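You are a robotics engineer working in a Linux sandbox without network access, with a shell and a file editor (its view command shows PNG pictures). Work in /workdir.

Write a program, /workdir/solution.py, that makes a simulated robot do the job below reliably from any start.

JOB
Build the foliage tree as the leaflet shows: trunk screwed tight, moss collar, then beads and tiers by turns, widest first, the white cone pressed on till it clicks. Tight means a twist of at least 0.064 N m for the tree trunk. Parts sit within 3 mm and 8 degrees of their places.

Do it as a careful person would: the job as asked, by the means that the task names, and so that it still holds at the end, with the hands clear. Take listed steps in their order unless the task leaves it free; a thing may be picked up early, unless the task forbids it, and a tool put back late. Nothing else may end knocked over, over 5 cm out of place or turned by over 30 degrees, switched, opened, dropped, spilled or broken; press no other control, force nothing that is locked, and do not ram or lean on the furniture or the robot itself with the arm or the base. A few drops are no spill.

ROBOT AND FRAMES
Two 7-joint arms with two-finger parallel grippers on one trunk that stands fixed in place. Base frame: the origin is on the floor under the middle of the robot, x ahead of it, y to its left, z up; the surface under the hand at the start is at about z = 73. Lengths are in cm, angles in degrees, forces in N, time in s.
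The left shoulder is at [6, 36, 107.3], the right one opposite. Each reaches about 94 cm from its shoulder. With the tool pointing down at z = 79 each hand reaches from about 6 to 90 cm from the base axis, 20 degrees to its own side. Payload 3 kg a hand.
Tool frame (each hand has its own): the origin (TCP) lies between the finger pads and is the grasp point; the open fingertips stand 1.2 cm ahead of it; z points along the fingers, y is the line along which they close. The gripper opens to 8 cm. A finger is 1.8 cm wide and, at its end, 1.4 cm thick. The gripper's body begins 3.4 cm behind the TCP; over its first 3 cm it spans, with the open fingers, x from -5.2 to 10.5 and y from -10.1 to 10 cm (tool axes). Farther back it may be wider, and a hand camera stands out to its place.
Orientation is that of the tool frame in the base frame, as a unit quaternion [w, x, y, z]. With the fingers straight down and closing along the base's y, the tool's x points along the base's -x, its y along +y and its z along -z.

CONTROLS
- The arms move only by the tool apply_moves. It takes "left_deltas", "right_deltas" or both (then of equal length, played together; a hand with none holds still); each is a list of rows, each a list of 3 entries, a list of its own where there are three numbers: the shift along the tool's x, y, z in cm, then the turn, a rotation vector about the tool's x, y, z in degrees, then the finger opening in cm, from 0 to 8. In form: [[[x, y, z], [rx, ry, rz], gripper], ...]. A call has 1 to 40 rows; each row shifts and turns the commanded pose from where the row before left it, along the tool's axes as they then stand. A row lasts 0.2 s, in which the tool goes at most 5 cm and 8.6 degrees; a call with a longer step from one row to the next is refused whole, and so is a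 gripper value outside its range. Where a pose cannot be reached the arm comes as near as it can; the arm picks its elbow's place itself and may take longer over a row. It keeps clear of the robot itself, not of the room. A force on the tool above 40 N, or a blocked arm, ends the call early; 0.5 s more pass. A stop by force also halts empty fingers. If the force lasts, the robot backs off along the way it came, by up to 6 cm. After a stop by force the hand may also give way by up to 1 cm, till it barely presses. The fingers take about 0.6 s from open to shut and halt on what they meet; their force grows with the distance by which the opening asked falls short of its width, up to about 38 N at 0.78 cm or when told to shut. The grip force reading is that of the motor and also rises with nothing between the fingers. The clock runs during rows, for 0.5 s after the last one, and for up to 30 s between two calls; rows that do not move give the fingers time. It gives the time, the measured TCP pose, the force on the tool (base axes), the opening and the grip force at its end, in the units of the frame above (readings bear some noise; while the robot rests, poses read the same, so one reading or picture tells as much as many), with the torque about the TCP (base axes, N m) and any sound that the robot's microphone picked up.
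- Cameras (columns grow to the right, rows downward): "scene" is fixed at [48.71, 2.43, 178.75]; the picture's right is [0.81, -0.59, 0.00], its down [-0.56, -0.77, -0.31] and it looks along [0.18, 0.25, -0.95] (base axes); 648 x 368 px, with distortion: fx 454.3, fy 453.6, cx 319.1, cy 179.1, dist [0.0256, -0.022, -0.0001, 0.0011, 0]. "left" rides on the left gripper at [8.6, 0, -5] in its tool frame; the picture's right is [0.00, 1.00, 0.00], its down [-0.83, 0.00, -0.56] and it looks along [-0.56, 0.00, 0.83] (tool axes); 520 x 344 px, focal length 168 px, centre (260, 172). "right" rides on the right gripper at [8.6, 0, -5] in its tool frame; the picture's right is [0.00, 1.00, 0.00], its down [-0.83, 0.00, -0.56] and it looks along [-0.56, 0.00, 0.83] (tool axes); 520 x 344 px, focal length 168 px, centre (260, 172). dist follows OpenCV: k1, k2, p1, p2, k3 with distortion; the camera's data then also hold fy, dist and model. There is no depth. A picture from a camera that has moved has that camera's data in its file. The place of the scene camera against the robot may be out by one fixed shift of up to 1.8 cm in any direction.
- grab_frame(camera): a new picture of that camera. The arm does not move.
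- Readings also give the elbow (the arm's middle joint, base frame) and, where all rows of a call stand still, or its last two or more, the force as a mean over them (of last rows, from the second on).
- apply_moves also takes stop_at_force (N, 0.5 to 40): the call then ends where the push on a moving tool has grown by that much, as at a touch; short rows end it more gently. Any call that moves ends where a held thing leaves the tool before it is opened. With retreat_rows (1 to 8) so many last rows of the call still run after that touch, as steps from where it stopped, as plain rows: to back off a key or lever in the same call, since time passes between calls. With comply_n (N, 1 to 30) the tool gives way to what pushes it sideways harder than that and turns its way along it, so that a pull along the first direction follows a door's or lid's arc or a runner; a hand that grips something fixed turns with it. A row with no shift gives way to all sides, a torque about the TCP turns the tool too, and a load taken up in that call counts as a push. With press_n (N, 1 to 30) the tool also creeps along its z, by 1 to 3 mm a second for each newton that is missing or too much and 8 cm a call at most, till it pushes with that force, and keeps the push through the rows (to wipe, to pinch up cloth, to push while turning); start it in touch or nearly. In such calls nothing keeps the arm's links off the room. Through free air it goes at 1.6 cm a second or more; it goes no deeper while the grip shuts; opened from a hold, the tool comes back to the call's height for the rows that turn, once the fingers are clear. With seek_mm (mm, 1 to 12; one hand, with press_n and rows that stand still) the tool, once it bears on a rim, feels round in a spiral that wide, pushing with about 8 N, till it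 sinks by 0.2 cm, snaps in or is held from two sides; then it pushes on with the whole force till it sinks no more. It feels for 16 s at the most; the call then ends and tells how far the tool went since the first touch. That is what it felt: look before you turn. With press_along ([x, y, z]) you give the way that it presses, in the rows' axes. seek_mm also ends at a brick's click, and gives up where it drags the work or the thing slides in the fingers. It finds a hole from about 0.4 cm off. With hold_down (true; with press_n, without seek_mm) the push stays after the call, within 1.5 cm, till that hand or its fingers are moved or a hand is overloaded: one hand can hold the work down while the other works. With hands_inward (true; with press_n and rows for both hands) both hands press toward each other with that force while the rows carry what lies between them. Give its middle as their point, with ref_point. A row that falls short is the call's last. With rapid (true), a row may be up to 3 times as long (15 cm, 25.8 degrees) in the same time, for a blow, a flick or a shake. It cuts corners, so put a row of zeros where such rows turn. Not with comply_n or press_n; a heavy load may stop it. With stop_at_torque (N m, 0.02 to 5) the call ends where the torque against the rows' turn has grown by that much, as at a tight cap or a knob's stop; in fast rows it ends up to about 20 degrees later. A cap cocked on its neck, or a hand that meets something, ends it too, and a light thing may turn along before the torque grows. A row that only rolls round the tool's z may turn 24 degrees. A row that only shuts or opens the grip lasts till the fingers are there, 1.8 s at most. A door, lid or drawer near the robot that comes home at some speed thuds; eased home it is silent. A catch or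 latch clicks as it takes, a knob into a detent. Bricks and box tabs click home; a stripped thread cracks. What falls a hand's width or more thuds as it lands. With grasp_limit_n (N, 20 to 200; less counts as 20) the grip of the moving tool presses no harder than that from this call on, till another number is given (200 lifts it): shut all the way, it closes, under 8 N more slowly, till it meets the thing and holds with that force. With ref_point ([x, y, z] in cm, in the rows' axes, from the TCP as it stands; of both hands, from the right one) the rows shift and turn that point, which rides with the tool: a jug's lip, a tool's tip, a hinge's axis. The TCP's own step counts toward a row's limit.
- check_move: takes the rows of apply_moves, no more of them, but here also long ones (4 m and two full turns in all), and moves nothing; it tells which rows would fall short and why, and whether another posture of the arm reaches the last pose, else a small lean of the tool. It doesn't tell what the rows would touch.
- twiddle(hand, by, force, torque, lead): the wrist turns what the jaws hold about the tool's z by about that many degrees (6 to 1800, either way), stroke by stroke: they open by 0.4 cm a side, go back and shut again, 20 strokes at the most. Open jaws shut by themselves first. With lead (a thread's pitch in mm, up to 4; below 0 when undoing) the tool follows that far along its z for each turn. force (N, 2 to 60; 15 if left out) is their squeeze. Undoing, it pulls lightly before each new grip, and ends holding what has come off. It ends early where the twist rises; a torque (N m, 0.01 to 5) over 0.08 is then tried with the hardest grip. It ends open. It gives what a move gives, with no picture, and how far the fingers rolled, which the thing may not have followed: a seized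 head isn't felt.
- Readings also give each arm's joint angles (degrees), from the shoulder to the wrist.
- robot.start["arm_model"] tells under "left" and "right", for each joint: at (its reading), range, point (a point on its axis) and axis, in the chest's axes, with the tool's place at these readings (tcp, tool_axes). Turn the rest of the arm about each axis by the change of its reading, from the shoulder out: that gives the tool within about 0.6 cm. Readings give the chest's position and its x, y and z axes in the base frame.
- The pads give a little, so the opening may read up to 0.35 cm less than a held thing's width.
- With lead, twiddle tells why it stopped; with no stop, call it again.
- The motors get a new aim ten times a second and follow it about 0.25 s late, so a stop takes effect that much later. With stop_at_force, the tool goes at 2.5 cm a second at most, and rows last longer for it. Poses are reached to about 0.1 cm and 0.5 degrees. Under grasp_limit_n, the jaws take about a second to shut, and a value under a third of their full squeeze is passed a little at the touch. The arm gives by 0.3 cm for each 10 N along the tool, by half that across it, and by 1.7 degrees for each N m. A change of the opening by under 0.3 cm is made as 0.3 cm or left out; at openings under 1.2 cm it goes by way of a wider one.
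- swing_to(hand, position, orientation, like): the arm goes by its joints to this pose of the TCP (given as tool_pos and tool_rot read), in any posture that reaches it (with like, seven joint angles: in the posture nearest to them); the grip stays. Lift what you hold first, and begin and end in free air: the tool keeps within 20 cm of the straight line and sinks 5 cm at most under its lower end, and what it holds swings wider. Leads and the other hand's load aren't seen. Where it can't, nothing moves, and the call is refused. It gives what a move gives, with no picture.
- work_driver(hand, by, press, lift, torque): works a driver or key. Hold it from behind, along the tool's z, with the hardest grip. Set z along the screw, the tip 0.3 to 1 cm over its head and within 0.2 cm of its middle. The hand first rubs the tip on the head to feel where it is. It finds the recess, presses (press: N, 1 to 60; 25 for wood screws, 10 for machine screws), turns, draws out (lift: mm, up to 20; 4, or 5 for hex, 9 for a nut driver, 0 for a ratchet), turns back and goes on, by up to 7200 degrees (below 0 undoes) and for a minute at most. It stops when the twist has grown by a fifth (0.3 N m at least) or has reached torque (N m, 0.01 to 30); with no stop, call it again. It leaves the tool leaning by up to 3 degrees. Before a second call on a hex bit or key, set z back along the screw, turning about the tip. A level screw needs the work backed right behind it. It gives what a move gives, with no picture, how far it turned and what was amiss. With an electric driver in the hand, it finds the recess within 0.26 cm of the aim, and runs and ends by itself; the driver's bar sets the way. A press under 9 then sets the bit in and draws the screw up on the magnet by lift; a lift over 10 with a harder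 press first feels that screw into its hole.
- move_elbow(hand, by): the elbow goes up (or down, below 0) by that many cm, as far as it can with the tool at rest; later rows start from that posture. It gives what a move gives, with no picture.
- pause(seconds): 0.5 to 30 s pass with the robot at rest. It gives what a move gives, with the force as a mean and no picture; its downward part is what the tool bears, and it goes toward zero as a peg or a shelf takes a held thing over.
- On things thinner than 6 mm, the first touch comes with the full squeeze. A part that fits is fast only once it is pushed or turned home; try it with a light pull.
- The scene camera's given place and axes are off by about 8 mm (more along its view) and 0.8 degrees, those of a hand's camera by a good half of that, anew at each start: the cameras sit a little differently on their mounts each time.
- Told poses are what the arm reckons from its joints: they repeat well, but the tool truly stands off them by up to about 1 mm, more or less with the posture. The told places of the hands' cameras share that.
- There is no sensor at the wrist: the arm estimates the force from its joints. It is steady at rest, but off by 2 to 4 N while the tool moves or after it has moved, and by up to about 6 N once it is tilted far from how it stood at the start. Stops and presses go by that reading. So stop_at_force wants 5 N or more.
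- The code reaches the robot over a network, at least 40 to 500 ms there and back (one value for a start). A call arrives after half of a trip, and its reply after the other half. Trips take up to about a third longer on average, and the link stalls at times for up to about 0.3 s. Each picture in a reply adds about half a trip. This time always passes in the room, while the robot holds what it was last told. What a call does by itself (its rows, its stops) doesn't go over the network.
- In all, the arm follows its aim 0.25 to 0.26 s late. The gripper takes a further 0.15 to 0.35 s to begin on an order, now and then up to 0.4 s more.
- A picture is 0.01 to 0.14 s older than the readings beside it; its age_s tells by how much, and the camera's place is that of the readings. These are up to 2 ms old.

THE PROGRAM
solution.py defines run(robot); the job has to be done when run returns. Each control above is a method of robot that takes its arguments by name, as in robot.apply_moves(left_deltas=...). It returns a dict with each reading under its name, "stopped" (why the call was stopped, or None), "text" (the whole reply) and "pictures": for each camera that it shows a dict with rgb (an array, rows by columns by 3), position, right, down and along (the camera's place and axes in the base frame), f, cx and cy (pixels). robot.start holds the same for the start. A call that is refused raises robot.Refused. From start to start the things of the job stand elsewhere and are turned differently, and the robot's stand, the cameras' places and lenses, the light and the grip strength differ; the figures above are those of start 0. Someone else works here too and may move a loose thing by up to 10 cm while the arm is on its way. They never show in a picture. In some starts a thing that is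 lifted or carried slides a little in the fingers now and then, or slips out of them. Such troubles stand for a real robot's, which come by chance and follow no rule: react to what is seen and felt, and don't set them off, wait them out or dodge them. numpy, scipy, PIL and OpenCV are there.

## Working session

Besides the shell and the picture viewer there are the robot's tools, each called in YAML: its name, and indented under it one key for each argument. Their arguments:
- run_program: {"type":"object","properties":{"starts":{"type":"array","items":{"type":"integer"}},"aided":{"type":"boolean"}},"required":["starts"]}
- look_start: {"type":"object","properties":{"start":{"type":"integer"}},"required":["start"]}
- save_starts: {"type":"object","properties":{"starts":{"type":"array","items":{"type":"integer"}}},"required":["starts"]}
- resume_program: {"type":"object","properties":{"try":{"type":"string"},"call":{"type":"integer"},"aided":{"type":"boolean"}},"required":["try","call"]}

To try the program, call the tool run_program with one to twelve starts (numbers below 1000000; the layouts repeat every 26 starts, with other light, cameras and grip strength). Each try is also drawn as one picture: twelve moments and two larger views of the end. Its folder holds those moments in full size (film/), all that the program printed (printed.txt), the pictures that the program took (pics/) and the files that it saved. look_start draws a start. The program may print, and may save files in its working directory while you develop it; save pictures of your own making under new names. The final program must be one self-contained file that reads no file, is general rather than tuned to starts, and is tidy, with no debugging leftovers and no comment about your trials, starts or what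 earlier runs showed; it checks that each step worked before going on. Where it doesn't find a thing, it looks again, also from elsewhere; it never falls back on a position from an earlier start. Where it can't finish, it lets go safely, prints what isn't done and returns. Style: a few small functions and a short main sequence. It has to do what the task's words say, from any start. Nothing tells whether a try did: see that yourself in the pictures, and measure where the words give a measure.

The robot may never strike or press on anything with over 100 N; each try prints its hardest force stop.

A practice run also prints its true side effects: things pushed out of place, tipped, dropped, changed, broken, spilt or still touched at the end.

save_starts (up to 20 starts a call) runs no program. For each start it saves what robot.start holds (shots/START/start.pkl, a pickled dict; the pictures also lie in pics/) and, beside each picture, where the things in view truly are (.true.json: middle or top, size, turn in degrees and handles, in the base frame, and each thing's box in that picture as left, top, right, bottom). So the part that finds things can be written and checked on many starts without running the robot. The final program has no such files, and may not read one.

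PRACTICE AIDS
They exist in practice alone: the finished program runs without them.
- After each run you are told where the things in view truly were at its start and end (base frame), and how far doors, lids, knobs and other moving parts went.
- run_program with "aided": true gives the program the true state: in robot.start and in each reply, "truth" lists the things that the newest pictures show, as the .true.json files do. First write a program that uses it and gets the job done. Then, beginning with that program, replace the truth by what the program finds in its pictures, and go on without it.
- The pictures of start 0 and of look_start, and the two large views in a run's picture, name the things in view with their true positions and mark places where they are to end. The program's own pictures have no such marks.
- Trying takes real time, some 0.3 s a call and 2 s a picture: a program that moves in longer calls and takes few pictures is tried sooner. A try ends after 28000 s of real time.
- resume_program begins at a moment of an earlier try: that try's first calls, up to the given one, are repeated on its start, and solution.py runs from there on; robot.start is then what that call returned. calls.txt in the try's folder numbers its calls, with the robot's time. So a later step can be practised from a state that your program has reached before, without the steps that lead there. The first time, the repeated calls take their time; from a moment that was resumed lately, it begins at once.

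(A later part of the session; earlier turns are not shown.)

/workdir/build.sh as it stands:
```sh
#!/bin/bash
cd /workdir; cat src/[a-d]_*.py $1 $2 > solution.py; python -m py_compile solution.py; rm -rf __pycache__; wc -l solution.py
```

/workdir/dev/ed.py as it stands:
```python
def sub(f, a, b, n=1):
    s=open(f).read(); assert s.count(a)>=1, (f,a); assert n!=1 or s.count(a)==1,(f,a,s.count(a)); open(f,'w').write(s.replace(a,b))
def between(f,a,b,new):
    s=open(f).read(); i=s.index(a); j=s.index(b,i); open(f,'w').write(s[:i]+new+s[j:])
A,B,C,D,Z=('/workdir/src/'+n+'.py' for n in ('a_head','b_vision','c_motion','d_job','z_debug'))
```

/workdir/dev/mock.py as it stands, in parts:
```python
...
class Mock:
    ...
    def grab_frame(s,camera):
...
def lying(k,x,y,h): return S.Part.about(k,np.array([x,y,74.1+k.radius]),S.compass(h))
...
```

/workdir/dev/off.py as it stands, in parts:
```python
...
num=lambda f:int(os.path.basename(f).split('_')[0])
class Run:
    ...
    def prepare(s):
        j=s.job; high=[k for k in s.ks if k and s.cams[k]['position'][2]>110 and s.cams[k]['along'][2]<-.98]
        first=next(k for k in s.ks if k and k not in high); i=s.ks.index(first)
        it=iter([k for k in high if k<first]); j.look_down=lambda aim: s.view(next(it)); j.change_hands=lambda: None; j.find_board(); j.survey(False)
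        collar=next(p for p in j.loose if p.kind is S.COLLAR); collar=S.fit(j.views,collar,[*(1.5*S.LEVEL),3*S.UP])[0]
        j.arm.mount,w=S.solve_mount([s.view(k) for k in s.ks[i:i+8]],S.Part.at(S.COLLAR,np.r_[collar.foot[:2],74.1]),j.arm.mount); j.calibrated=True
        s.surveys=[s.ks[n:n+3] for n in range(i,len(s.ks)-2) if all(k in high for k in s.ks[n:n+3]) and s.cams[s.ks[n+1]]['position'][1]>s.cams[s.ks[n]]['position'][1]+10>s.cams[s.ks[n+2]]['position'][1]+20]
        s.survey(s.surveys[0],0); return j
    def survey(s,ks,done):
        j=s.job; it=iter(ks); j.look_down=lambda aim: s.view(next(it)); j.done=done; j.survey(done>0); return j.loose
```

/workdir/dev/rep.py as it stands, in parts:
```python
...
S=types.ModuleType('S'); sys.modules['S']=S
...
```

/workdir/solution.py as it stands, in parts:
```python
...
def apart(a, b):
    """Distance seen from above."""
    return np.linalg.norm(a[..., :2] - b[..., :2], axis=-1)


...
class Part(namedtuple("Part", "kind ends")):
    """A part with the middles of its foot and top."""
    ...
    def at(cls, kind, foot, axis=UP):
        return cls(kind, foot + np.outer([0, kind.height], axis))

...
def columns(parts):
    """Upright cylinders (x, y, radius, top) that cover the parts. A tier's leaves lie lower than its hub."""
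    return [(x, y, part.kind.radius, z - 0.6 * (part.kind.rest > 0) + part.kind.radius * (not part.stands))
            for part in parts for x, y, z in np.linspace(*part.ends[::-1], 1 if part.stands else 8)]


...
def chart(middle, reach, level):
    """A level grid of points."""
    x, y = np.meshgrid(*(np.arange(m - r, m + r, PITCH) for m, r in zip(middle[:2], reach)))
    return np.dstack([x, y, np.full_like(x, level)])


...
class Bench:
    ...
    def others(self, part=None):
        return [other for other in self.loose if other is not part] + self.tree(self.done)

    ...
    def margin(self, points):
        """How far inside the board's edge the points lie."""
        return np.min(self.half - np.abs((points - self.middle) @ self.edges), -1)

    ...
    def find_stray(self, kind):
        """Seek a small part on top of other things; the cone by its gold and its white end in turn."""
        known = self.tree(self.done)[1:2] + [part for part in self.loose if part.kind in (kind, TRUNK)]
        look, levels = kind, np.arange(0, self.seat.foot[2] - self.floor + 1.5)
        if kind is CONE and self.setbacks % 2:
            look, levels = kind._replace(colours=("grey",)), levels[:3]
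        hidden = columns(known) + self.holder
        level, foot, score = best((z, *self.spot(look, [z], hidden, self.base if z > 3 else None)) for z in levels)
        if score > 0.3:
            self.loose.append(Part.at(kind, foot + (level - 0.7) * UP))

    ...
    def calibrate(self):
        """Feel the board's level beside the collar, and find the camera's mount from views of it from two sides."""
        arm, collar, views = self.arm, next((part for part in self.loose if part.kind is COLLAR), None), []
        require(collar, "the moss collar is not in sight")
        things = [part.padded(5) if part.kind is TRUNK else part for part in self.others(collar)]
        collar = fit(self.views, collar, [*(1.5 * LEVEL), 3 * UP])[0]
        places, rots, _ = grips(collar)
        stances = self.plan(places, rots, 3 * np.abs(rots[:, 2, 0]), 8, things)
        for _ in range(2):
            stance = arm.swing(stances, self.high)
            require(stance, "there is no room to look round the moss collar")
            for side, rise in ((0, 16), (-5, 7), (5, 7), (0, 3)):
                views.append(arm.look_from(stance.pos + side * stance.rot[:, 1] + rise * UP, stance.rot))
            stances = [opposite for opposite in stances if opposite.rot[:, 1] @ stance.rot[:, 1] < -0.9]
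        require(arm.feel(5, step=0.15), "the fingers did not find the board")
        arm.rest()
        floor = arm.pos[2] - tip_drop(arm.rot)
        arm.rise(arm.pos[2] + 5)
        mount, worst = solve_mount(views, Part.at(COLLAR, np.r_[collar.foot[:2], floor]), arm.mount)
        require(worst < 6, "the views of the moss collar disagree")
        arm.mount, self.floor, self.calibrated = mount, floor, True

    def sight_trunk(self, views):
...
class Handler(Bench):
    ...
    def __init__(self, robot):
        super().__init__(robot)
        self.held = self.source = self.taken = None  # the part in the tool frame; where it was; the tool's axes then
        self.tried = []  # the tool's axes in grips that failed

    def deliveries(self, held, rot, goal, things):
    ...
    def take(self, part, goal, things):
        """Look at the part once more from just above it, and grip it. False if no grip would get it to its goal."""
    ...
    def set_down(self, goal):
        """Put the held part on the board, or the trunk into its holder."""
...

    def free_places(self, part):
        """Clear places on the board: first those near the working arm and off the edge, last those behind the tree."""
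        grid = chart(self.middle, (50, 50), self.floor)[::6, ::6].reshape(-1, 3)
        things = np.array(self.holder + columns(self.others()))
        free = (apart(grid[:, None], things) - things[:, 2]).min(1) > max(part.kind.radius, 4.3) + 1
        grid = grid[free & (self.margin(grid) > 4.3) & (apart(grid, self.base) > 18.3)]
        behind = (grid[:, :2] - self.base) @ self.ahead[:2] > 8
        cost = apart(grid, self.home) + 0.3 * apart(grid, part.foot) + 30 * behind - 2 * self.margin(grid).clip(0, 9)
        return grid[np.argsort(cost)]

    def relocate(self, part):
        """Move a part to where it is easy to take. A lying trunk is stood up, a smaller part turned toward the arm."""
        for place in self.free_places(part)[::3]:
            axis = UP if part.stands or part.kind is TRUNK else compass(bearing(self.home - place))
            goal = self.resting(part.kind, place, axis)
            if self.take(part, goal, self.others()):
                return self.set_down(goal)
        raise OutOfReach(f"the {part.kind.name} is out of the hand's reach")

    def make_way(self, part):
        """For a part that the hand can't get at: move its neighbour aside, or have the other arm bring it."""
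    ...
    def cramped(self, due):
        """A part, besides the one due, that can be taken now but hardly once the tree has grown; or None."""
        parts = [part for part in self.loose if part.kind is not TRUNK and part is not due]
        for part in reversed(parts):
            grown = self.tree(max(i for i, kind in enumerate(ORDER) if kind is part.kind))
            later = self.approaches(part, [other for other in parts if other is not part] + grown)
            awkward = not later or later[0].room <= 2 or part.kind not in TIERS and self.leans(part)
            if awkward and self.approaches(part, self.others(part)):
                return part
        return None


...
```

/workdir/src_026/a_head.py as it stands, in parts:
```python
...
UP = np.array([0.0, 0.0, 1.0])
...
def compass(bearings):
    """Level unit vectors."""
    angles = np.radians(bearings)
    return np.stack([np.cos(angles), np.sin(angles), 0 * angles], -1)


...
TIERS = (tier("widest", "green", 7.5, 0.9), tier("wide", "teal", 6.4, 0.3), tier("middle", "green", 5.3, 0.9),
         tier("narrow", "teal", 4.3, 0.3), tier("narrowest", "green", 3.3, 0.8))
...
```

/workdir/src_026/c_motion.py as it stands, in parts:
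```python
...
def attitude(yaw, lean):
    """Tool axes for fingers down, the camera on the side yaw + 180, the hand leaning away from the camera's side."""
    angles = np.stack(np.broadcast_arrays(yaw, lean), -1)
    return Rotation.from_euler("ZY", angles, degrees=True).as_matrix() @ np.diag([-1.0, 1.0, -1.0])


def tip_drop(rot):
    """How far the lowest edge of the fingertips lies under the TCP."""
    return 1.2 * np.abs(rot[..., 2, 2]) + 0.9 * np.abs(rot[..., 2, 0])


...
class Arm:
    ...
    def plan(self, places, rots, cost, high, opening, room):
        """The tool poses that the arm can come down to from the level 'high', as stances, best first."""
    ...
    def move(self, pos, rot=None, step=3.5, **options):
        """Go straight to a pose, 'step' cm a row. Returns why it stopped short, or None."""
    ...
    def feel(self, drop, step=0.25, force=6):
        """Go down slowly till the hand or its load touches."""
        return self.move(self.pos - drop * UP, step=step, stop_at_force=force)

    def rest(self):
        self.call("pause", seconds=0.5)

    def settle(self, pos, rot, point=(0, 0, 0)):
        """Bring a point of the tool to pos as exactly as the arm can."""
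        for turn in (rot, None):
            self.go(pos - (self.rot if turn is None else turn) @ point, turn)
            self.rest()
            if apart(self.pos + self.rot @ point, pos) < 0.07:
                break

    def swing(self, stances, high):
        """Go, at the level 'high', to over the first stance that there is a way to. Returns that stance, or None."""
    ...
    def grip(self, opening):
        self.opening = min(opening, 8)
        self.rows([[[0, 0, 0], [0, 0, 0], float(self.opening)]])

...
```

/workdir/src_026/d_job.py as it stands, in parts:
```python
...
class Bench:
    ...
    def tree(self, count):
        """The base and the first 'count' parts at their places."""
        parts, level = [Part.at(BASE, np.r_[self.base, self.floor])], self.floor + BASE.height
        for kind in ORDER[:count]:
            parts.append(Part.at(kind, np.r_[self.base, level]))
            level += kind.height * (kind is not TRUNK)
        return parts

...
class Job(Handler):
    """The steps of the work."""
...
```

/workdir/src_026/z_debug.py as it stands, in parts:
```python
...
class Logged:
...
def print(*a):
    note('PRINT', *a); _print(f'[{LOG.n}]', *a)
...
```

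View /workdir/pics/v.png

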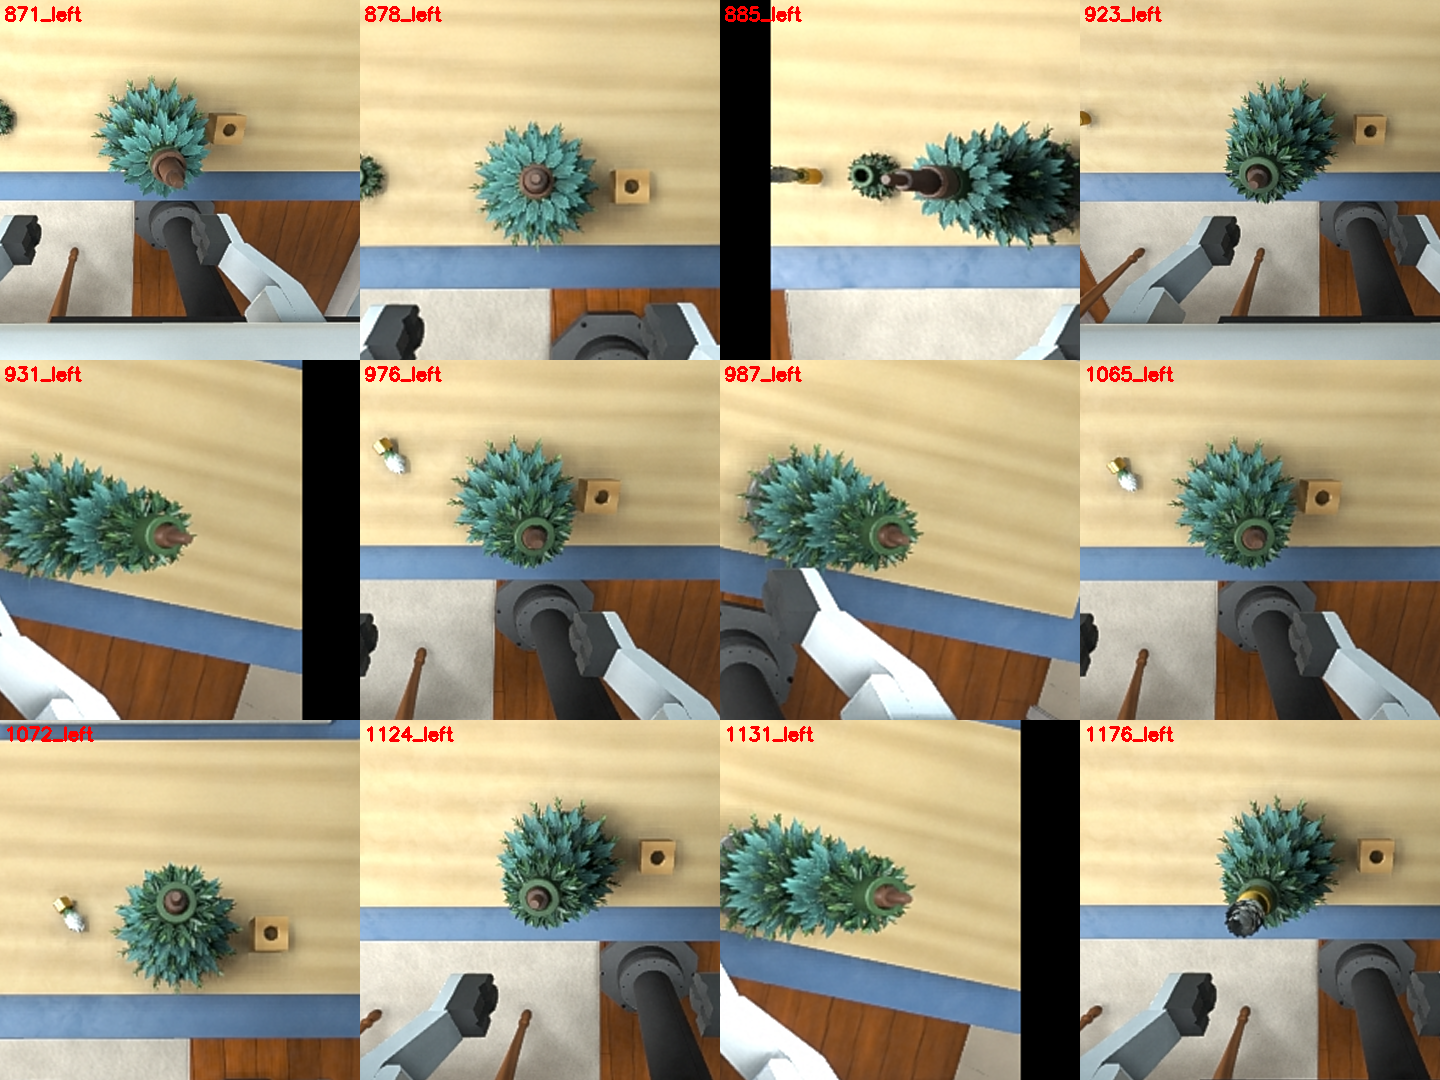

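```bash
cd /workdir/dev; python - <<'EOF'
from off import *
for name,lo,hi in (('026_start322',380,500),('026_start314',560,680)):
    r=Run(name); calls=[l.split() for l in open(r.d+'/calls.txt')]; grabs=[int(c[0]) for c in calls if c[3]=='grab_frame']
    allk=[num(f) for f in r.files if num(f)>0]; print(len(grabs),len(allk))
    for g,k in zip(grabs,allk):
        if lo<k<hi and k in r.cams: print(name[-3:],'call',g,'pic',k,r.cams[k]['position'])
    j=r.prepare(); print('mount',j.arm.mount.tolist(),j.wood.tolist(),j.middle,j.half,j.ahead)
EOF
```

```text
299 299
322 call 334 pic 382 [87.23, 62.51, 87.46]
322 call 337 pic 385 [88.98, 54.55, 87.37]
322 call 342 pic 391 [88.49, 60.35, 89.45]
322 call 372 pic 422 [73.4, 31.37, 104.28]
322 call 375 pic 425 [73.35, 23.35, 104.18]
322 call 379 pic 429 [70.61, 27.29, 111.77]
322 call 382 pic 432 [70.51, 44.49, 111.77]
322 call 385 pic 435 [70.56, 11.11, 111.75]
322 call 389 pic 440 [85.28, 32.49, 87.39]
322 call 392 pic 443 [77.62, 30.06, 87.38]
322 call 397 pic 448 [78.9, 29.64, 89.45]
322 call 410 pic 461 [73.34, 31.29, 104.29]
322 call 413 pic 465 [73.44, 23.26, 104.25]
322 call 417 pic 469 [63.6, 27.23, 111.73]
322 call 420 pic 472 [63.22, 57.83, 111.75]
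322 call 423 pic 475 [63.58, -1.05, 111.79]
322 call 427 pic 479 [85.17, 32.77, 87.37]
322 call 430 pic 482 [77.59, 30.31, 87.3]
322 call 435 pic 488 [72.8, 32.79, 88.16]
322 call 446 pic 499 [73.43, 31.36, 104.2]
mount [8.531072394726733, -0.23217950011253682, -5.523463623151096, -0.47070814227269836, -0.4763159544343132, 1.5206932229293422] [-0.28776225447654724, -0.22092048823833466, 2.621908187866211] [76.67 26.99  0.  ] [15.88 40.62] [1. 0. 0.]
455 455
314 call 511 pic 563 [69.86, 11.14, 86.36]
314 call 514 pic 566 [71.33, 3.3, 86.34]
314 call 519 pic 572 [62.39, 13.35, 86.71]
314 call 547 pic 600 [73.75, 31.32, 104.28]
314 call 550 pic 603 [73.68, 23.35, 104.35]
314 call 554 pic 607 [69.59, 26.02, 111.83]
314 call 557 pic 611 [69.39, 43.39, 111.82]
314 call 560 pic 614 [69.72, 9.86, 111.77]
314 call 564 pic 618 [77.47, 7.7, 86.32]
314 call 567 pic 621 [79.18, 0.06, 86.32]
314 call 572 pic 626 [76.22, 9.52, 86.69]
314 call 597 pic 652 [73.74, 31.3, 104.37]
314 call 600 pic 655 [73.76, 23.47, 104.3]
314 call 604 pic 659 [66.65, 26.09, 111.8]
314 call 607 pic 662 [66.49, 49.5, 111.84]
314 call 610 pic 665 [66.8, 3.69, 111.76]
314 call 614 pic 669 [87.7, 15.3, 87.49]
314 call 617 pic 672 [87.72, 7.2, 87.39]
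314 call 622 pic 678 [89.35, 9.87, 88.12]
mount [9.083976375256128, -0.7418813882123856, -4.988229226989667, -0.4608466060303115, -0.4730705460514473, 1.5257347897591567] [-0.4527984857559204, -0.2962492108345032, 2.608506441116333] [75.73 25.85  0.  ] [16.16 40.91] [1.   0.01 0.  ]
```

```bash
cd /workdir/dev; cat > mkres.py <<'EOF'
"""mkres.py RUN DONE out: state for resuming a try (development only)."""
from off import *
r=Run(sys.argv[1]); j=r.prepare()
st={k:v for k,v in r.start.items() if k not in ('text','truth')}
st['pictures']={c:{k:(np.asarray(v).tolist()) for k,v in p.items() if k in ('position','right','down','along')} for c,p in st['pictures'].items()}
open(sys.argv[3],'w').write(f'''
_START = {st!r}
def _restore(job, robot, done={sys.argv[2]}):
    job.arm.state = job.idle.state = robot.start
    job.arm.mount, job.wood, job.middle, job.half, job.ahead, job.wall = map(np.array, {[x.tolist() for x in (j.arm.mount,j.wood,j.middle,j.half,j.ahead,j.wall)]!r})
    job.base, job.holder, job.done, job.calibrated, job.home = np.array([67.6, 27.5]), [(67.7, 16.0, 3, 77.1)], done, True, job.arm.shoulder
_plain_init = Job.__init__
def _resumed_init(self, robot):
    class Early:
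        start = _START
    _plain_init(self, Early)
    self.robot = self.arm.robot = self.idle.robot = robot
    _restore(self, robot)
Job.__init__ = _resumed_init
''')
EOF
python mkres.py 026_start322 3 res322.py; python mkres.py 026_start314 7 res314.py; cat > x1.py <<'EOF'
def run(robot):
    np.set_printoptions(precision=2, suppress=True)
    job = Job(robot); arm = job.arm
    def truth():
        arm.rest()
        t = [t for t in robot.grab_frame(camera="left")["truth"] if t["name"] == "widest tier"]
        return t and t[0]
    def tell(tag):
        t = truth(); print(tag, arm.pos, "tip %.2f" % (arm.pos[2] - tip_drop(arm.rot) - 74.1), "gap", arm.gap, t and (t["centre"], t["yaw"], t["tilt"], t["foot_top_z"]))
        return t
    t = tell("start")
    for ang in (-90, -82, -74, -66, -58):
        c = np.array(t["centre"]); rots = attitude(np.array([ang, ang + 180.0, ang, ang + 180]), np.array([0, 0, 15, -15]))
        places = np.r_[c[:2], 74.1 + 1.4] + 6.6 * compass(ang)
        st = arm.swing(job.plan(places, rots, np.array([0, 0, 1, 1.0]), 3, job.tree(3)), job.high)
        if not st:
            print("no stance", ang); continue
        arm.opening = 2.6
        arm.settle(st.pos + 4 * UP, st.rot)
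        print(ang, arm.feel(4.3, step=0.2, force=5))
        tell("down")
        arm.move(arm.pos + 0.15 * UP)
        arm.grip(0); tell("shut")
        arm.move(arm.pos + 3 * UP, step=0.5); tell("up")
        arm.move(arm.pos - 2.8 * UP, step=0.3, stop_at_force=6)
        arm.grip(2.6); arm.move(arm.pos + 10 * UP, step=1); t = tell("end") or t
EOF
cd ..; ./build.sh dev/res322.py dev/x1.py
```

```text
1083 solution.py
```

resume_program:
  try: "026_start322"
  call: 378
  aided: true

```text
start 322: the program ran to its end; ended at 1113 s after 60 calls; force stops 0; side effects: none; picture: runs/028_start322/film.png
truly, at the start (base frame, cm): moss collar middle [67.2, 40.0, 74.6], turned -90.0 degrees; spacer bead middle [79.7, 33.3, 74.7], turned -90.0 degrees; widest tier middle [82.7, 58.0, 75.2], turned -90.0 degrees; spacer bead middle [79.6, 27.5, 74.7], turned -90.0 degrees; wide tier middle [83.7, -3.5, 74.9], turned -90.0 degrees; spacer bead middle [79.7, 21.7, 74.7], turned -90.0 degrees; middle tier middle [81.7, 11.3, 75.2], turned -90.0 degrees; spacer bead middle [70.2, 9.0, 74.7], turned -90.0 degrees; narrow tier middle [79.7, 42.7, 74.9], turned -90.0 degrees; spacer bead middle [72.3, 3.0, 74.7], turned -90.0 degrees; narrowest tier middle [69.2, 50.0, 75.2], turned -90.0 degrees; tree trunk middle [67.7, 16.0, 81.7], turned -90.0 degrees; white cone topper middle [85.4, 30.5, 76.2], turned -90.0 degrees; concrete tree base middle [67.7, 27.5, 76.8], turned -90.0 degrees
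truly, at the end (base frame, cm): moss collar middle [67.4, 27.6, 78.6], turned 160.0 degrees; spacer bead middle [67.4, 27.5, 79.7], turned -158.0 degrees; widest tier middle [79.8, 36.7, 75.4], turned 7.0 degrees; spacer bead middle [68.9, -3.0, 74.7], turned -89.0 degrees; wide tier middle [83.7, -3.5, 74.9], turned -90.0 degrees; spacer bead middle [65.6, 3.1, 74.7], turned -90.0 degrees; middle tier middle [81.7, 11.3, 75.2], turned -90.0 degrees; spacer bead middle [70.2, 9.0, 74.7], turned -90.0 degrees; narrow tier middle [79.7, 42.8, 74.9], turned -90.0 degrees; spacer bead middle [72.3, 3.0, 74.7], turned -90.0 degrees; narrowest tier middle [69.2, 50.0, 75.2], turned -90.0 degrees; tree trunk middle [67.4, 27.5, 85.7], turned -100.0 degrees; white cone topper middle [68.8, 58.6, 76.2], turned -91.0 degrees; tree board middle [76.2, 27.5, 75.0], turned -90.0 degrees; concrete tree base middle [67.4, 27.5, 76.8], turned -103.0 degrees; tree leaflet middle [104.3, 28.9, 86.3], turned -90.0 degrees
start [ 65.63  27.47 103.12] tip 27.53 gap 7.94 ([79.5, 36.6, 75.4], 23.0, 174, [73.2, 77.6])
no stance -90
no stance -82
-74 stopped in row 19 (left hand): the force on the tool changed by as much as was asked; the commanded pose now lies on the row's line, as far along as the tool got
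down [81.27 30.24 76.14] tip 0.65 gap 2.57 ([79.6, 36.4, 75.6], 23.0, 163, [72.1, 79.1])
shut [81.29 30.26 76.24] tip 0.75 gap 0.0 ([79.6, 36.5, 75.6], 18.0, 165, [72.5, 78.7])
up [81.28 30.29 79.28] tip 3.79 gap 0.0 ([79.5, 36.7, 75.4], 17.0, 174, [73.1, 77.6])
end [81.31 30.32 86.52] tip 11.03 gap 2.59 ([79.6, 36.7, 75.4], 16.0, 174, [73.1, 77.6])
-66 stopped in row 19 (left hand): the force on the tool changed by as much as was asked; the commanded pose now lies on the row's line, as far along as the tool got
down [82.31 30.69 76.23] tip 0.93 gap 2.59 ([79.7, 36.5, 75.6], 15.0, 163, [72.1, 79.1])
shut [82.3  30.69 76.33] tip 1.03 gap 0.0 ([79.8, 36.6, 75.5], 19.0, 164, [71.9, 79.2])
up [82.24 30.68 79.34] tip 4.04 gap 0.0 ([79.5, 36.7, 75.4], 18.0, 174, [73.1, 77.6])
end [82.24 30.7  86.57] tip 11.27 gap 2.59 ([79.6, 36.7, 75.4], 13.0, 174, [73.1, 77.6])
-58 stopped in row 19 (left hand): the force on the tool changed by as much as was asked; the commanded pose now lies on the row's line, as far along as the tool got
down [83.07 31.17 76.23] tip 0.93 gap 2.59 ([79.9, 36.5, 75.6], 12.0, 164, [71.8, 79.3])
shut [83.03 31.07 76.35] tip 1.05 gap 0.0 ([79.9, 36.6, 75.5], 10.0, 167, [72.1, 78.9])
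up [83.04 31.07 79.29] tip 3.99 gap 0.0 ([79.7, 36.7, 75.4], 8.0, 173, [73.1, 77.7])
end [82.97 31.12 86.58] tip 11.28 gap 2.59 ([79.8, 36.7, 75.4], 7.0, 173, [73.1, 77.7])
```

```bash
cd /workdir/dev; cat > e62.py <<'EOF'
from ed import *
between(D,'    def free_places(self, part):','    def relocate(','''    def free_places(self, part):
        """Clear places on the board: first roomy ones near the working arm, last those behind the tree."""
        grid = chart(self.middle, (50, 50), self.floor)[::6, ::6].reshape(-1, 3)
        grid = grid[(self.margin(grid) > 4.3) & (apart(grid, self.base) > 18.3)]
        things = np.array(self.holder + columns(self.others()))
        room = (apart(grid[:, None], things) - things[:, 2]).min(1)
        behind = (grid[:, :2] - self.base) @ self.ahead[:2] > 8
        cost = (apart(grid, self.home) + 0.3 * apart(grid, part.foot) + 30 * behind
                - 2 * self.margin(grid).clip(0, 9) - 20 * room.clip(0, 5.3))
        return [grid[i] for i in np.argsort(cost) if room[i] > max(part.kind.radius + 1, 3.8)]

''')
sub(D,'''            if self.take(part, goal, self.others()):
                return self.set_down(goal)
''','''            if self.take(part, goal, self.others()):
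                self.set_down(goal)
                self.placed.append(place)
                return
''')
sub(D,'''        self.tried = []  # the tool's axes in grips that failed
''','''        self.tried, self.placed = [], []  # the tool's axes in grips that failed; where parts were set aside
''')
sub(D,'''        for part in reversed(parts):
            grown''','''        for part in reversed(parts):
            if any(apart(part.foot, place) < 1.5 for place in self.placed):
                continue
            grown''')
sub(D,'''        """Seek a small part on top of other things; the cone by its gold and its white end in turn."""
''','''        """Seek a small part on top of other things, the cone also by its white end. Colour can't tell on the holder."""
        if self.holder and self.done and self.setbacks % 4 == 2:
            x, y, _, top = self.holder[0]
            self.loose.append(Part.at(kind, np.array([x, y, top])))
            return
''')
sub(D,'''        arm.mount, self.floor, self.calibrated = mount, floor, True
''','''        arm.mount, self.floor, self.holder, self.calibrated = mount, floor, [], True
''')
EOF
python e62.py; cd ..; ./build.sh; awk 'length>120{print FILENAME": "FNR}' solution.py; cd dev; python - <<'EOF'
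from off import *
for name,idx in (('026_start313',(0,1,2)),('026_start322',(0,1,2))):
    r=Run(name); j=r.prepare()
    for i in idx:
        L=r.survey(r.surveys[i],0); p=j.cramped(next(q for q in L if q.kind is S.TRUNK))
        j.loose=[q for q in L if q is not p]; print(name,p.kind.name,p.foot,[q[:2].round(1).tolist() for q in j.free_places(p)[::3][:5]])
EOF
python m13.py 76.2 0 0 1 2>&1 | cut -c1-150 | tail -12
```

```text
1052 solution.py
026_start313 white cone [85.04 30.49 74.1 ] [[68.9, 58.6], [67.4, 60.1], [68.9, 61.6], [65.9, 61.6], [65.9, 63.1]]
026_start313 bead [79.79 33.49 74.1 ] [[68.9, -2.9], [70.4, -4.4], [67.4, -2.9], [65.9, 4.6], [65.9, 3.1]]
026_start313 bead [79.79 33.49 74.1 ] [[65.9, 4.6], [65.9, 6.1], [65.9, -7.4], [86.9, 31.6], [86.9, 28.6]]
026_start322 white cone [85.04 30.37 74.1 ] [[68.7, 59.5], [68.7, 58.0], [68.7, 61.0], [70.2, 61.0], [70.2, 58.0]]
026_start322 bead [79.54 27.37 74.1 ] [[70.2, -3.5], [65.7, 4.0], [68.7, -5.0], [71.7, -5.0], [65.7, 2.5]]
026_start322 bead [79.54 27.37 74.1 ] [[70.2, -3.5], [68.7, -5.0], [67.2, -5.0], [67.2, -6.5], [71.7, -6.5]]
5 7 right wide tier [ 68.17 -32.02] -> [ 68.17 -32.01] ['fetch', 'make_way', 'relocate']
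5 8 right wide tier [ 68.16 -32.01] -> [ 68.17 -32.01] ['fetch', 'make_way', 'relocate']
5 9 right wide tier [ 68.18 -32.01] -> [ 68.17 -32.01] ['fetch', 'make_way', 'relocate']
5 10 right wide tier [ 68.15 -32.01] -> [ 68.17 -32.01] ['fetch', 'make_way', 'relocate']
5 11 right wide tier [ 68.16 -32.01] -> [ 68.17 -32.01] ['fetch', 'make_way', 'relocate']
5 12 right wide tier [ 68.19 -32.02] -> [ 68.17 -32.01] ['fetch', 'make_way', 'relocate']
5 13 right wide tier [ 68.16 -32.  ] -> [ 68.17 -32.01] ['fetch', 'make_way', 'relocate']
5 14 right wide tier [ 68.17 -31.99] -> [ 68.17 -32.01] ['fetch', 'make_way', 'relocate']
5 15 right wide tier [ 68.17 -32.01] -> [ 68.17 -32.01] ['fetch', 'make_way', 'relocate']
5 16 right wide tier [ 68.19 -31.97] -> [ 68.17 -32.01] ['fetch', 'make_way', 'relocate']
5 17 right wide tier [ 68.16 -32.01] -> [ 68.17 -32.01] ['fetch', 'make_way', 'relocate']
5 18 right wide tier [ 68.13 -32.01] -> [ 68.17 -32.01] ['fetch', 'make_way', 'relocate']
```

```bash
cd /workdir/dev; (python mock.py 2>&1 | tail -3) & (python mock.py t 2>&1 | tail -3); wait; python - <<'EOF'
from off import *
r=Run('026_start314'); calls=[l.split() for l in open(r.d+'/calls.txt')]; grabs=[int(c[0]) for c in calls if c[3]=='grab_frame']
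allk=[num(f) for f in r.files if num(f)>0]
print([(g,k) for g,k in zip(grabs,allk) if 940<k<975])
EOF
python mkres.py 026_start314 10 res314.py; cat > dbg_res.py <<'EOF'
_l_init = Logged.__init__
def _l_new(s, robot):
    _l_init(s, robot); s.start = {"pictures": None, **robot.start}
Logged.__init__ = _l_new
EOF
cd ..; ./build.sh "src/z_debug.py dev/res314.py"
```

```text
The tree is built.
797 ['moss collar', 'bead', 'widest tier', 'bead', 'wide tier', 'bead', 'middle tier', 'bead', 'narrow tier', 'bead', 'narrowest tier', 'white cone'] True 13.119124159512904 29.709134340286255
Setback: the bead finds no footing
Not done (the bead finds no footing): bead, narrowest tier, white cone.
2758 ['moss collar', 'bead', 'widest tier', 'bead', 'wide tier', 'bead', 'middle tier', 'bead', 'narrow tier'] False -14.291344921604889 85.37842917442322
[(897, 959), (900, 962), (904, 966), (907, 969), (910, 972)]
1169 solution.py
```

resume_program:
  try: "026_start314"
  call: 903
  aided: true

```text
start 314: the program ran to its end; ended at 2059 s after 110 calls; force stops 0; side effects: none; picture: runs/029_start314/film.png
truly, at the start (base frame, cm): moss collar middle [67.2, 40.0, 74.6], turned -90.0 degrees; spacer bead middle [79.7, 33.3, 74.7], turned -90.0 degrees; widest tier middle [82.7, 58.0, 75.2], turned -90.0 degrees; spacer bead middle [79.6, 27.5, 74.7], turned -90.0 degrees; wide tier middle [83.7, -3.5, 74.9], turned -90.0 degrees; spacer bead middle [79.7, 21.7, 74.7], turned -90.0 degrees; middle tier middle [81.7, 11.3, 75.2], turned -90.0 degrees; spacer bead middle [70.2, 9.0, 74.7], turned -90.0 degrees; narrow tier middle [79.7, 42.7, 74.9], turned -90.0 degrees; spacer bead middle [72.3, 3.0, 74.7], turned -90.0 degrees; narrowest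 tier middle [69.2, 50.0, 75.2], turned -90.0 degrees; tree trunk middle [67.7, 16.0, 81.7], turned -90.0 degrees; white cone topper middle [85.4, 30.5, 76.2], turned -90.0 degrees; concrete tree base middle [67.7, 27.5, 76.8], turned -90.0 degrees
truly, at the end (base frame, cm): widest tier middle [67.6, 27.5, 80.5], turned -112.0 degrees; wide tier middle [67.7, 27.5, 83.4], turned -14.0 degrees; spacer bead middle [67.3, 15.1, 77.7], turned -22.0 degrees; middle tier middle [67.7, 27.5, 85.7], turned -57.0 degrees; narrow tier middle [79.7, 42.7, 74.9], turned -90.0 degrees; narrowest tier middle [67.7, 27.5, 88.3], turned -56.0 degrees; tree trunk middle [67.7, 27.5, 85.7], turned -71.0 degrees; white cone topper middle [67.7, 27.5, 94.4], turned -113.0 degrees; concrete tree base middle [67.7, 27.5, 76.8], turned -91.0 degrees
[110] The tree is built.
```

```bash
cd /workdir/dev; cat > m14.py <<'EOF'
from mock import *
todo={S.TRUNK:lying(S.TRUNK,74,16,60),S.CONE:lying(S.CONE,66,-4,20),S.BEAD:lying(S.BEAD,66,60,70)}
m=Mock(drop=lambda s,p: todo.pop(p.kind,None) if p.foot[2]>85 else None); m.parts[10]=S.Part.at(S.TIERS[1],np.array([85.5,-7,74.4]))
_f=S.Job.examine
def ex(j,p):
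    r=_f(j,p)
    if p.kind is S.BEAD:
        t=min((q for q in m.parts if q.kind is S.BEAD),key=lambda q:S.apart(q.middle,r.middle)); print(j.done,'examined',r.middle,r.axis,'true',t.middle,t.axis)
    j.setbacks>3 and sys.exit(); return r
S.Job.examine=ex
S.run(m)
EOF
python m14.py 2>&1 | tail -14
```

```text
10 examined [65.84 60.55 74.7 ] [0. 0. 1.] true [66.  60.  75.4] [0.34 0.94 0.  ]
Setback: the bead has gone from its place
10 examined [65.83 60.51 74.7 ] [0. 0. 1.] true [66.  60.  75.4] [0.34 0.94 0.  ]
Setback: the bead has gone from its place
10 examined [65.84 60.08 75.4 ] [-0.33 -0.94  0.  ] true [66.  60.  75.4] [0.34 0.94 0.  ]
10 examined [74.13 59.7  74.7 ] [0. 0. 1.] true [74.27 59.82 75.4 ] [0.77 0.63 0.  ]
Setback: the bead finds no footing
10 examined [74.42 59.52 74.7 ] [0. 0. 1.] true [74.53 59.62 75.4 ] [0.67 0.74 0.  ]
Setback: the bead finds no footing
10 examined [74.82 59.39 74.7 ] [0. 0. 1.] true [74.87 59.43 75.4 ] [0.67 0.74 0.  ]
Setback: the bead finds no footing
10 examined [73.82 59.15 74.7 ] [0. 0. 1.] true [73.85 59.18 75.4 ] [-1.  0.  0.]
Setback: the bead finds no footing
10 examined [73.82 58.86 74.7 ] [0. 0. 1.] true [73.94 58.94 75.4 ] [-0.81 -0.59  0.  ]
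```

```bash
cd /workdir/dev; sed -i 's/robot, done=10/robot, done=8/' res314.py; cd ..; ./build.sh "src/z_debug.py dev/res314.py"
```

```text
1169 solution.py
```

resume_program:
  try: "026_start314"
  call: 903
  aided: true

```text
start 314: the program ran to its end; ended at 2232 s after 218 calls; force stops 0; side effects: none; picture: runs/030_start314/film.png
truly, at the start (base frame, cm): moss collar middle [67.2, 40.0, 74.6], turned -90.0 degrees; spacer bead middle [79.7, 33.3, 74.7], turned -90.0 degrees; widest tier middle [82.7, 58.0, 75.2], turned -90.0 degrees; spacer bead middle [79.6, 27.5, 74.7], turned -90.0 degrees; wide tier middle [83.7, -3.5, 74.9], turned -90.0 degrees; spacer bead middle [79.7, 21.7, 74.7], turned -90.0 degrees; middle tier middle [81.7, 11.3, 75.2], turned -90.0 degrees; spacer bead middle [70.2, 9.0, 74.7], turned -90.0 degrees; narrow tier middle [79.7, 42.7, 74.9], turned -90.0 degrees; spacer bead middle [72.3, 3.0, 74.7], turned -90.0 degrees; narrowest tier middle [69.2, 50.0, 75.2], turned -90.0 degrees; tree trunk middle [67.7, 16.0, 81.7], turned -90.0 degrees; white cone topper middle [85.4, 30.5, 76.2], turned -90.0 degrees; concrete tree base middle [67.7, 27.5, 76.8], turned -90.0 degrees
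truly, at the end (base frame, cm): widest tier middle [67.6, 27.5, 80.5], turned -112.0 degrees; wide tier middle [67.7, 27.5, 83.4], turned -14.0 degrees; spacer bead middle [67.3, 15.1, 77.7], turned -22.0 degrees; middle tier middle [67.7, 27.5, 85.7], turned -58.0 degrees; narrow tier middle [67.6, 27.4, 88.6], turned 156.0 degrees; narrowest tier middle [69.2, 50.0, 75.2], turned -90.0 degrees; tree trunk middle [67.6, 27.5, 85.7], turned -71.0 degrees; white cone topper middle [67.6, 58.6, 76.2], turned -90.0 degrees; concrete tree base middle [67.6, 27.5, 76.8], turned -91.0 degrees
[36] Setback: stopped in row 6 (left hand): the held thing left the tool; the commanded pose is now the measured one
[148] Setback: the bead is not in sight
[183] Setback: the bead is not in sight
CRASH ValueError('max() iterable argument is empty')
```

```bash
cd /workdir; f=$(ls -d runs/*_start314 | tail -1); grep -E "^(SURVEY|EXAMINED|PRINT|INSPECTED|SWING|FIT fetch/(take|relocate)|GLIDE)|stopped" $f/notes.txt | cut -c1-220 | head -70
```

```text
INSPECTED done 9 base [67.53 27.69]
SURVEY done=9 pic4 narrow ti(79.3,42.6):0.52 narrowest(69.3,50.1):0.65 bead(61.3,-11.4):0.24 [stray bead(66.3,20.6):0.27 []] white con(67.3,58.1):0.50
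EXAMINED narrow tier [79.73 42.95 74.4 ] [0. 0. 1.] err [0.03 0.25] top 0.00 tilt 0
SWING fetch/take room 5.1 z [ 0.11 -0.33 -0.94] y [-0.95 -0.31  0.  ] q [-6. 36. -5. 74. 25. 69. 89.]
FIT fetch/take narrow tier pic7 score 0.87 foot [79.78 42.93 74.4 ] moved [ 0.04 -0.02  0.  ] axis [0. 0. 1.] err [0.08 0.23] top 0.00 tilt 0
  #36 1928s apply fetch/mount_part/carry [79.77, 42.82, 94.43] gap 0.0 F [-0.2, 0.1, -1.3] q [-5, 41, -6, 79, 28, 60, 85] heard: thud | stopped in row 6 (left hand): the held thing left the tool; the comman
PRINT Setback: stopped in row 6 (left hand): the held thing left the tool; the commanded pose is now the measured one
SWING free_tip/straddle room 17.5 z [ 0.  0. -1.] y [0. 1. 0.] q [  8.  14.   0. 105.   0.  60.   8.]
SWING free_tip/straddle room 17.5 z [ 0.  0. -1.] y [-0.99  0.1   0.  ] q [  8.  15.   0. 105.   0.  60.  92.]
INSPECTED done 9 base [67.53 27.71]
SURVEY done=9 pic12 narrow ti(79.3,42.6):0.51 narrowest(69.3,50.1):0.65 bead(61.3,-11.7):0.25 [stray bead(61.3,-12.2):0.25 []] white con(67.6,58.1):0.56
EXAMINED narrow tier [79.81 42.82 74.4 ] [0. 0. 1.] err [0.01 0.22] top 0.00 tilt 0
SWING fetch/take room 5.0 z [ 0.11 -0.33 -0.94] y [-0.95 -0.31  0.  ] q [-6. 36. -5. 74. 25. 69. 89.]
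FIT fetch/take narrow tier pic15 score 0.86 foot [79.82 42.84 74.4 ] moved [0.01 0.01 0.  ] axis [0. 0. 1.] err [0.02 0.24] top 0.00 tilt 0
SWING fetch/mount_part/carry room 5.7 z [-0.34 -0.   -0.94] y [-0.  1.  0.] q [ 6. 27.  1. 83.  2. 89.  7.]
  #95 2049s apply tch/mount_part/touch_off [67.48, 28.82, 95.57] gap 2.49 F [0.3, 0.6, -0.4] q [5, 31, 1, 90, 2, 79, 6] stopped in row 13 (left hand): the force on the tool changed by as muc
  #100 2056s apply fetch/mount_part/lower [67.72, 27.56, 94.27] gap 2.49 F [2.0, -1.2, -1.9] q [6, 32, 2, 89, 2, 78, 6] stopped in row 13 (left hand): the force on the tool changed by as muc
  #105 2062s apply fetch/mount_part/lower [67.8, 27.57, 94.17] gap 2.49 F [1.7, -1.8, -2.5] q [6, 33, 2, 89, 2, 78, 6] stopped in row 6 (left hand): the force on the tool changed by as much
  #110 2067s apply fetch/mount_part/lower [67.65, 27.9, 94.58] gap 2.49 F [1.1, 0.7, -0.6] q [6, 32, 2, 89, 1, 79, 6] stopped in row 3 (left hand): the force on the tool changed by as much
  #113 2071s apply fetch/mount_part/lower [67.5, 27.82, 94.59] gap 2.49 F [0.0, -0.8, -1.3] q [6, 32, 2, 90, 2, 78, 6] stopped in row 5 (left hand): the force on the tool changed by as much
  #118 2077s apply fetch/mount_part/lower [67.42, 27.67, 94.58] gap 2.49 F [-1.1, 0.2, -1.1] q [6, 32, 2, 90, 2, 78, 7] stopped in row 5 (left hand): the force on the tool changed by as much
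  #123 2083s apply fetch/mount_part/lower [67.65, 27.58, 94.29] gap 2.49 F [1.5, 0.9, 0.5] q [6, 32, 2, 90, 2, 77, 6] stopped in row 8 (left hand): the force on the tool changed by as much
INSPECTED done 10 base [67.49 27.68]
SURVEY done=10 pic20 narrowest(69.3,50.3):0.64 bead(72.8,18.8):0.20 [stray bead(66.3,20.6):0.23 []] white con(67.3,58.1):0.52
PRINT Setback: the bead is not in sight
SWING free_tip/straddle room 17.5 z [ 0.  0. -1.] y [ 0. -1.  0.] q [   8.   14.    0.  106.    0.   60. -172.]
SWING free_tip/straddle room 17.5 z [ 0.  0. -1.] y [ 0.99 -0.1   0.  ] q [  8.  14.   0. 106.   0.  60. -88.]
INSPECTED done 10 base [67.5  27.69]
SURVEY done=10 pic25 narrowest(69.3,50.1):0.64 bead(61.6,-11.4):0.27 [stray bead(61.6,-11.2):0.28 []] white con(67.6,58.1):0.54
PRINT Setback: the bead is not in sight
SWING free_tip/straddle room 17.5 z [ 0.  0. -1.] y [ 0. -1.  0.] q [   8.   14.    0.  106.    0.   60. -172.]
SWING free_tip/straddle room 17.5 z [ 0.  0. -1.] y [ 0.99 -0.1   0.  ] q [  8.  14.   0. 106.   0.  60. -88.]
INSPECTED done 10 base [67.49 27.67]
```

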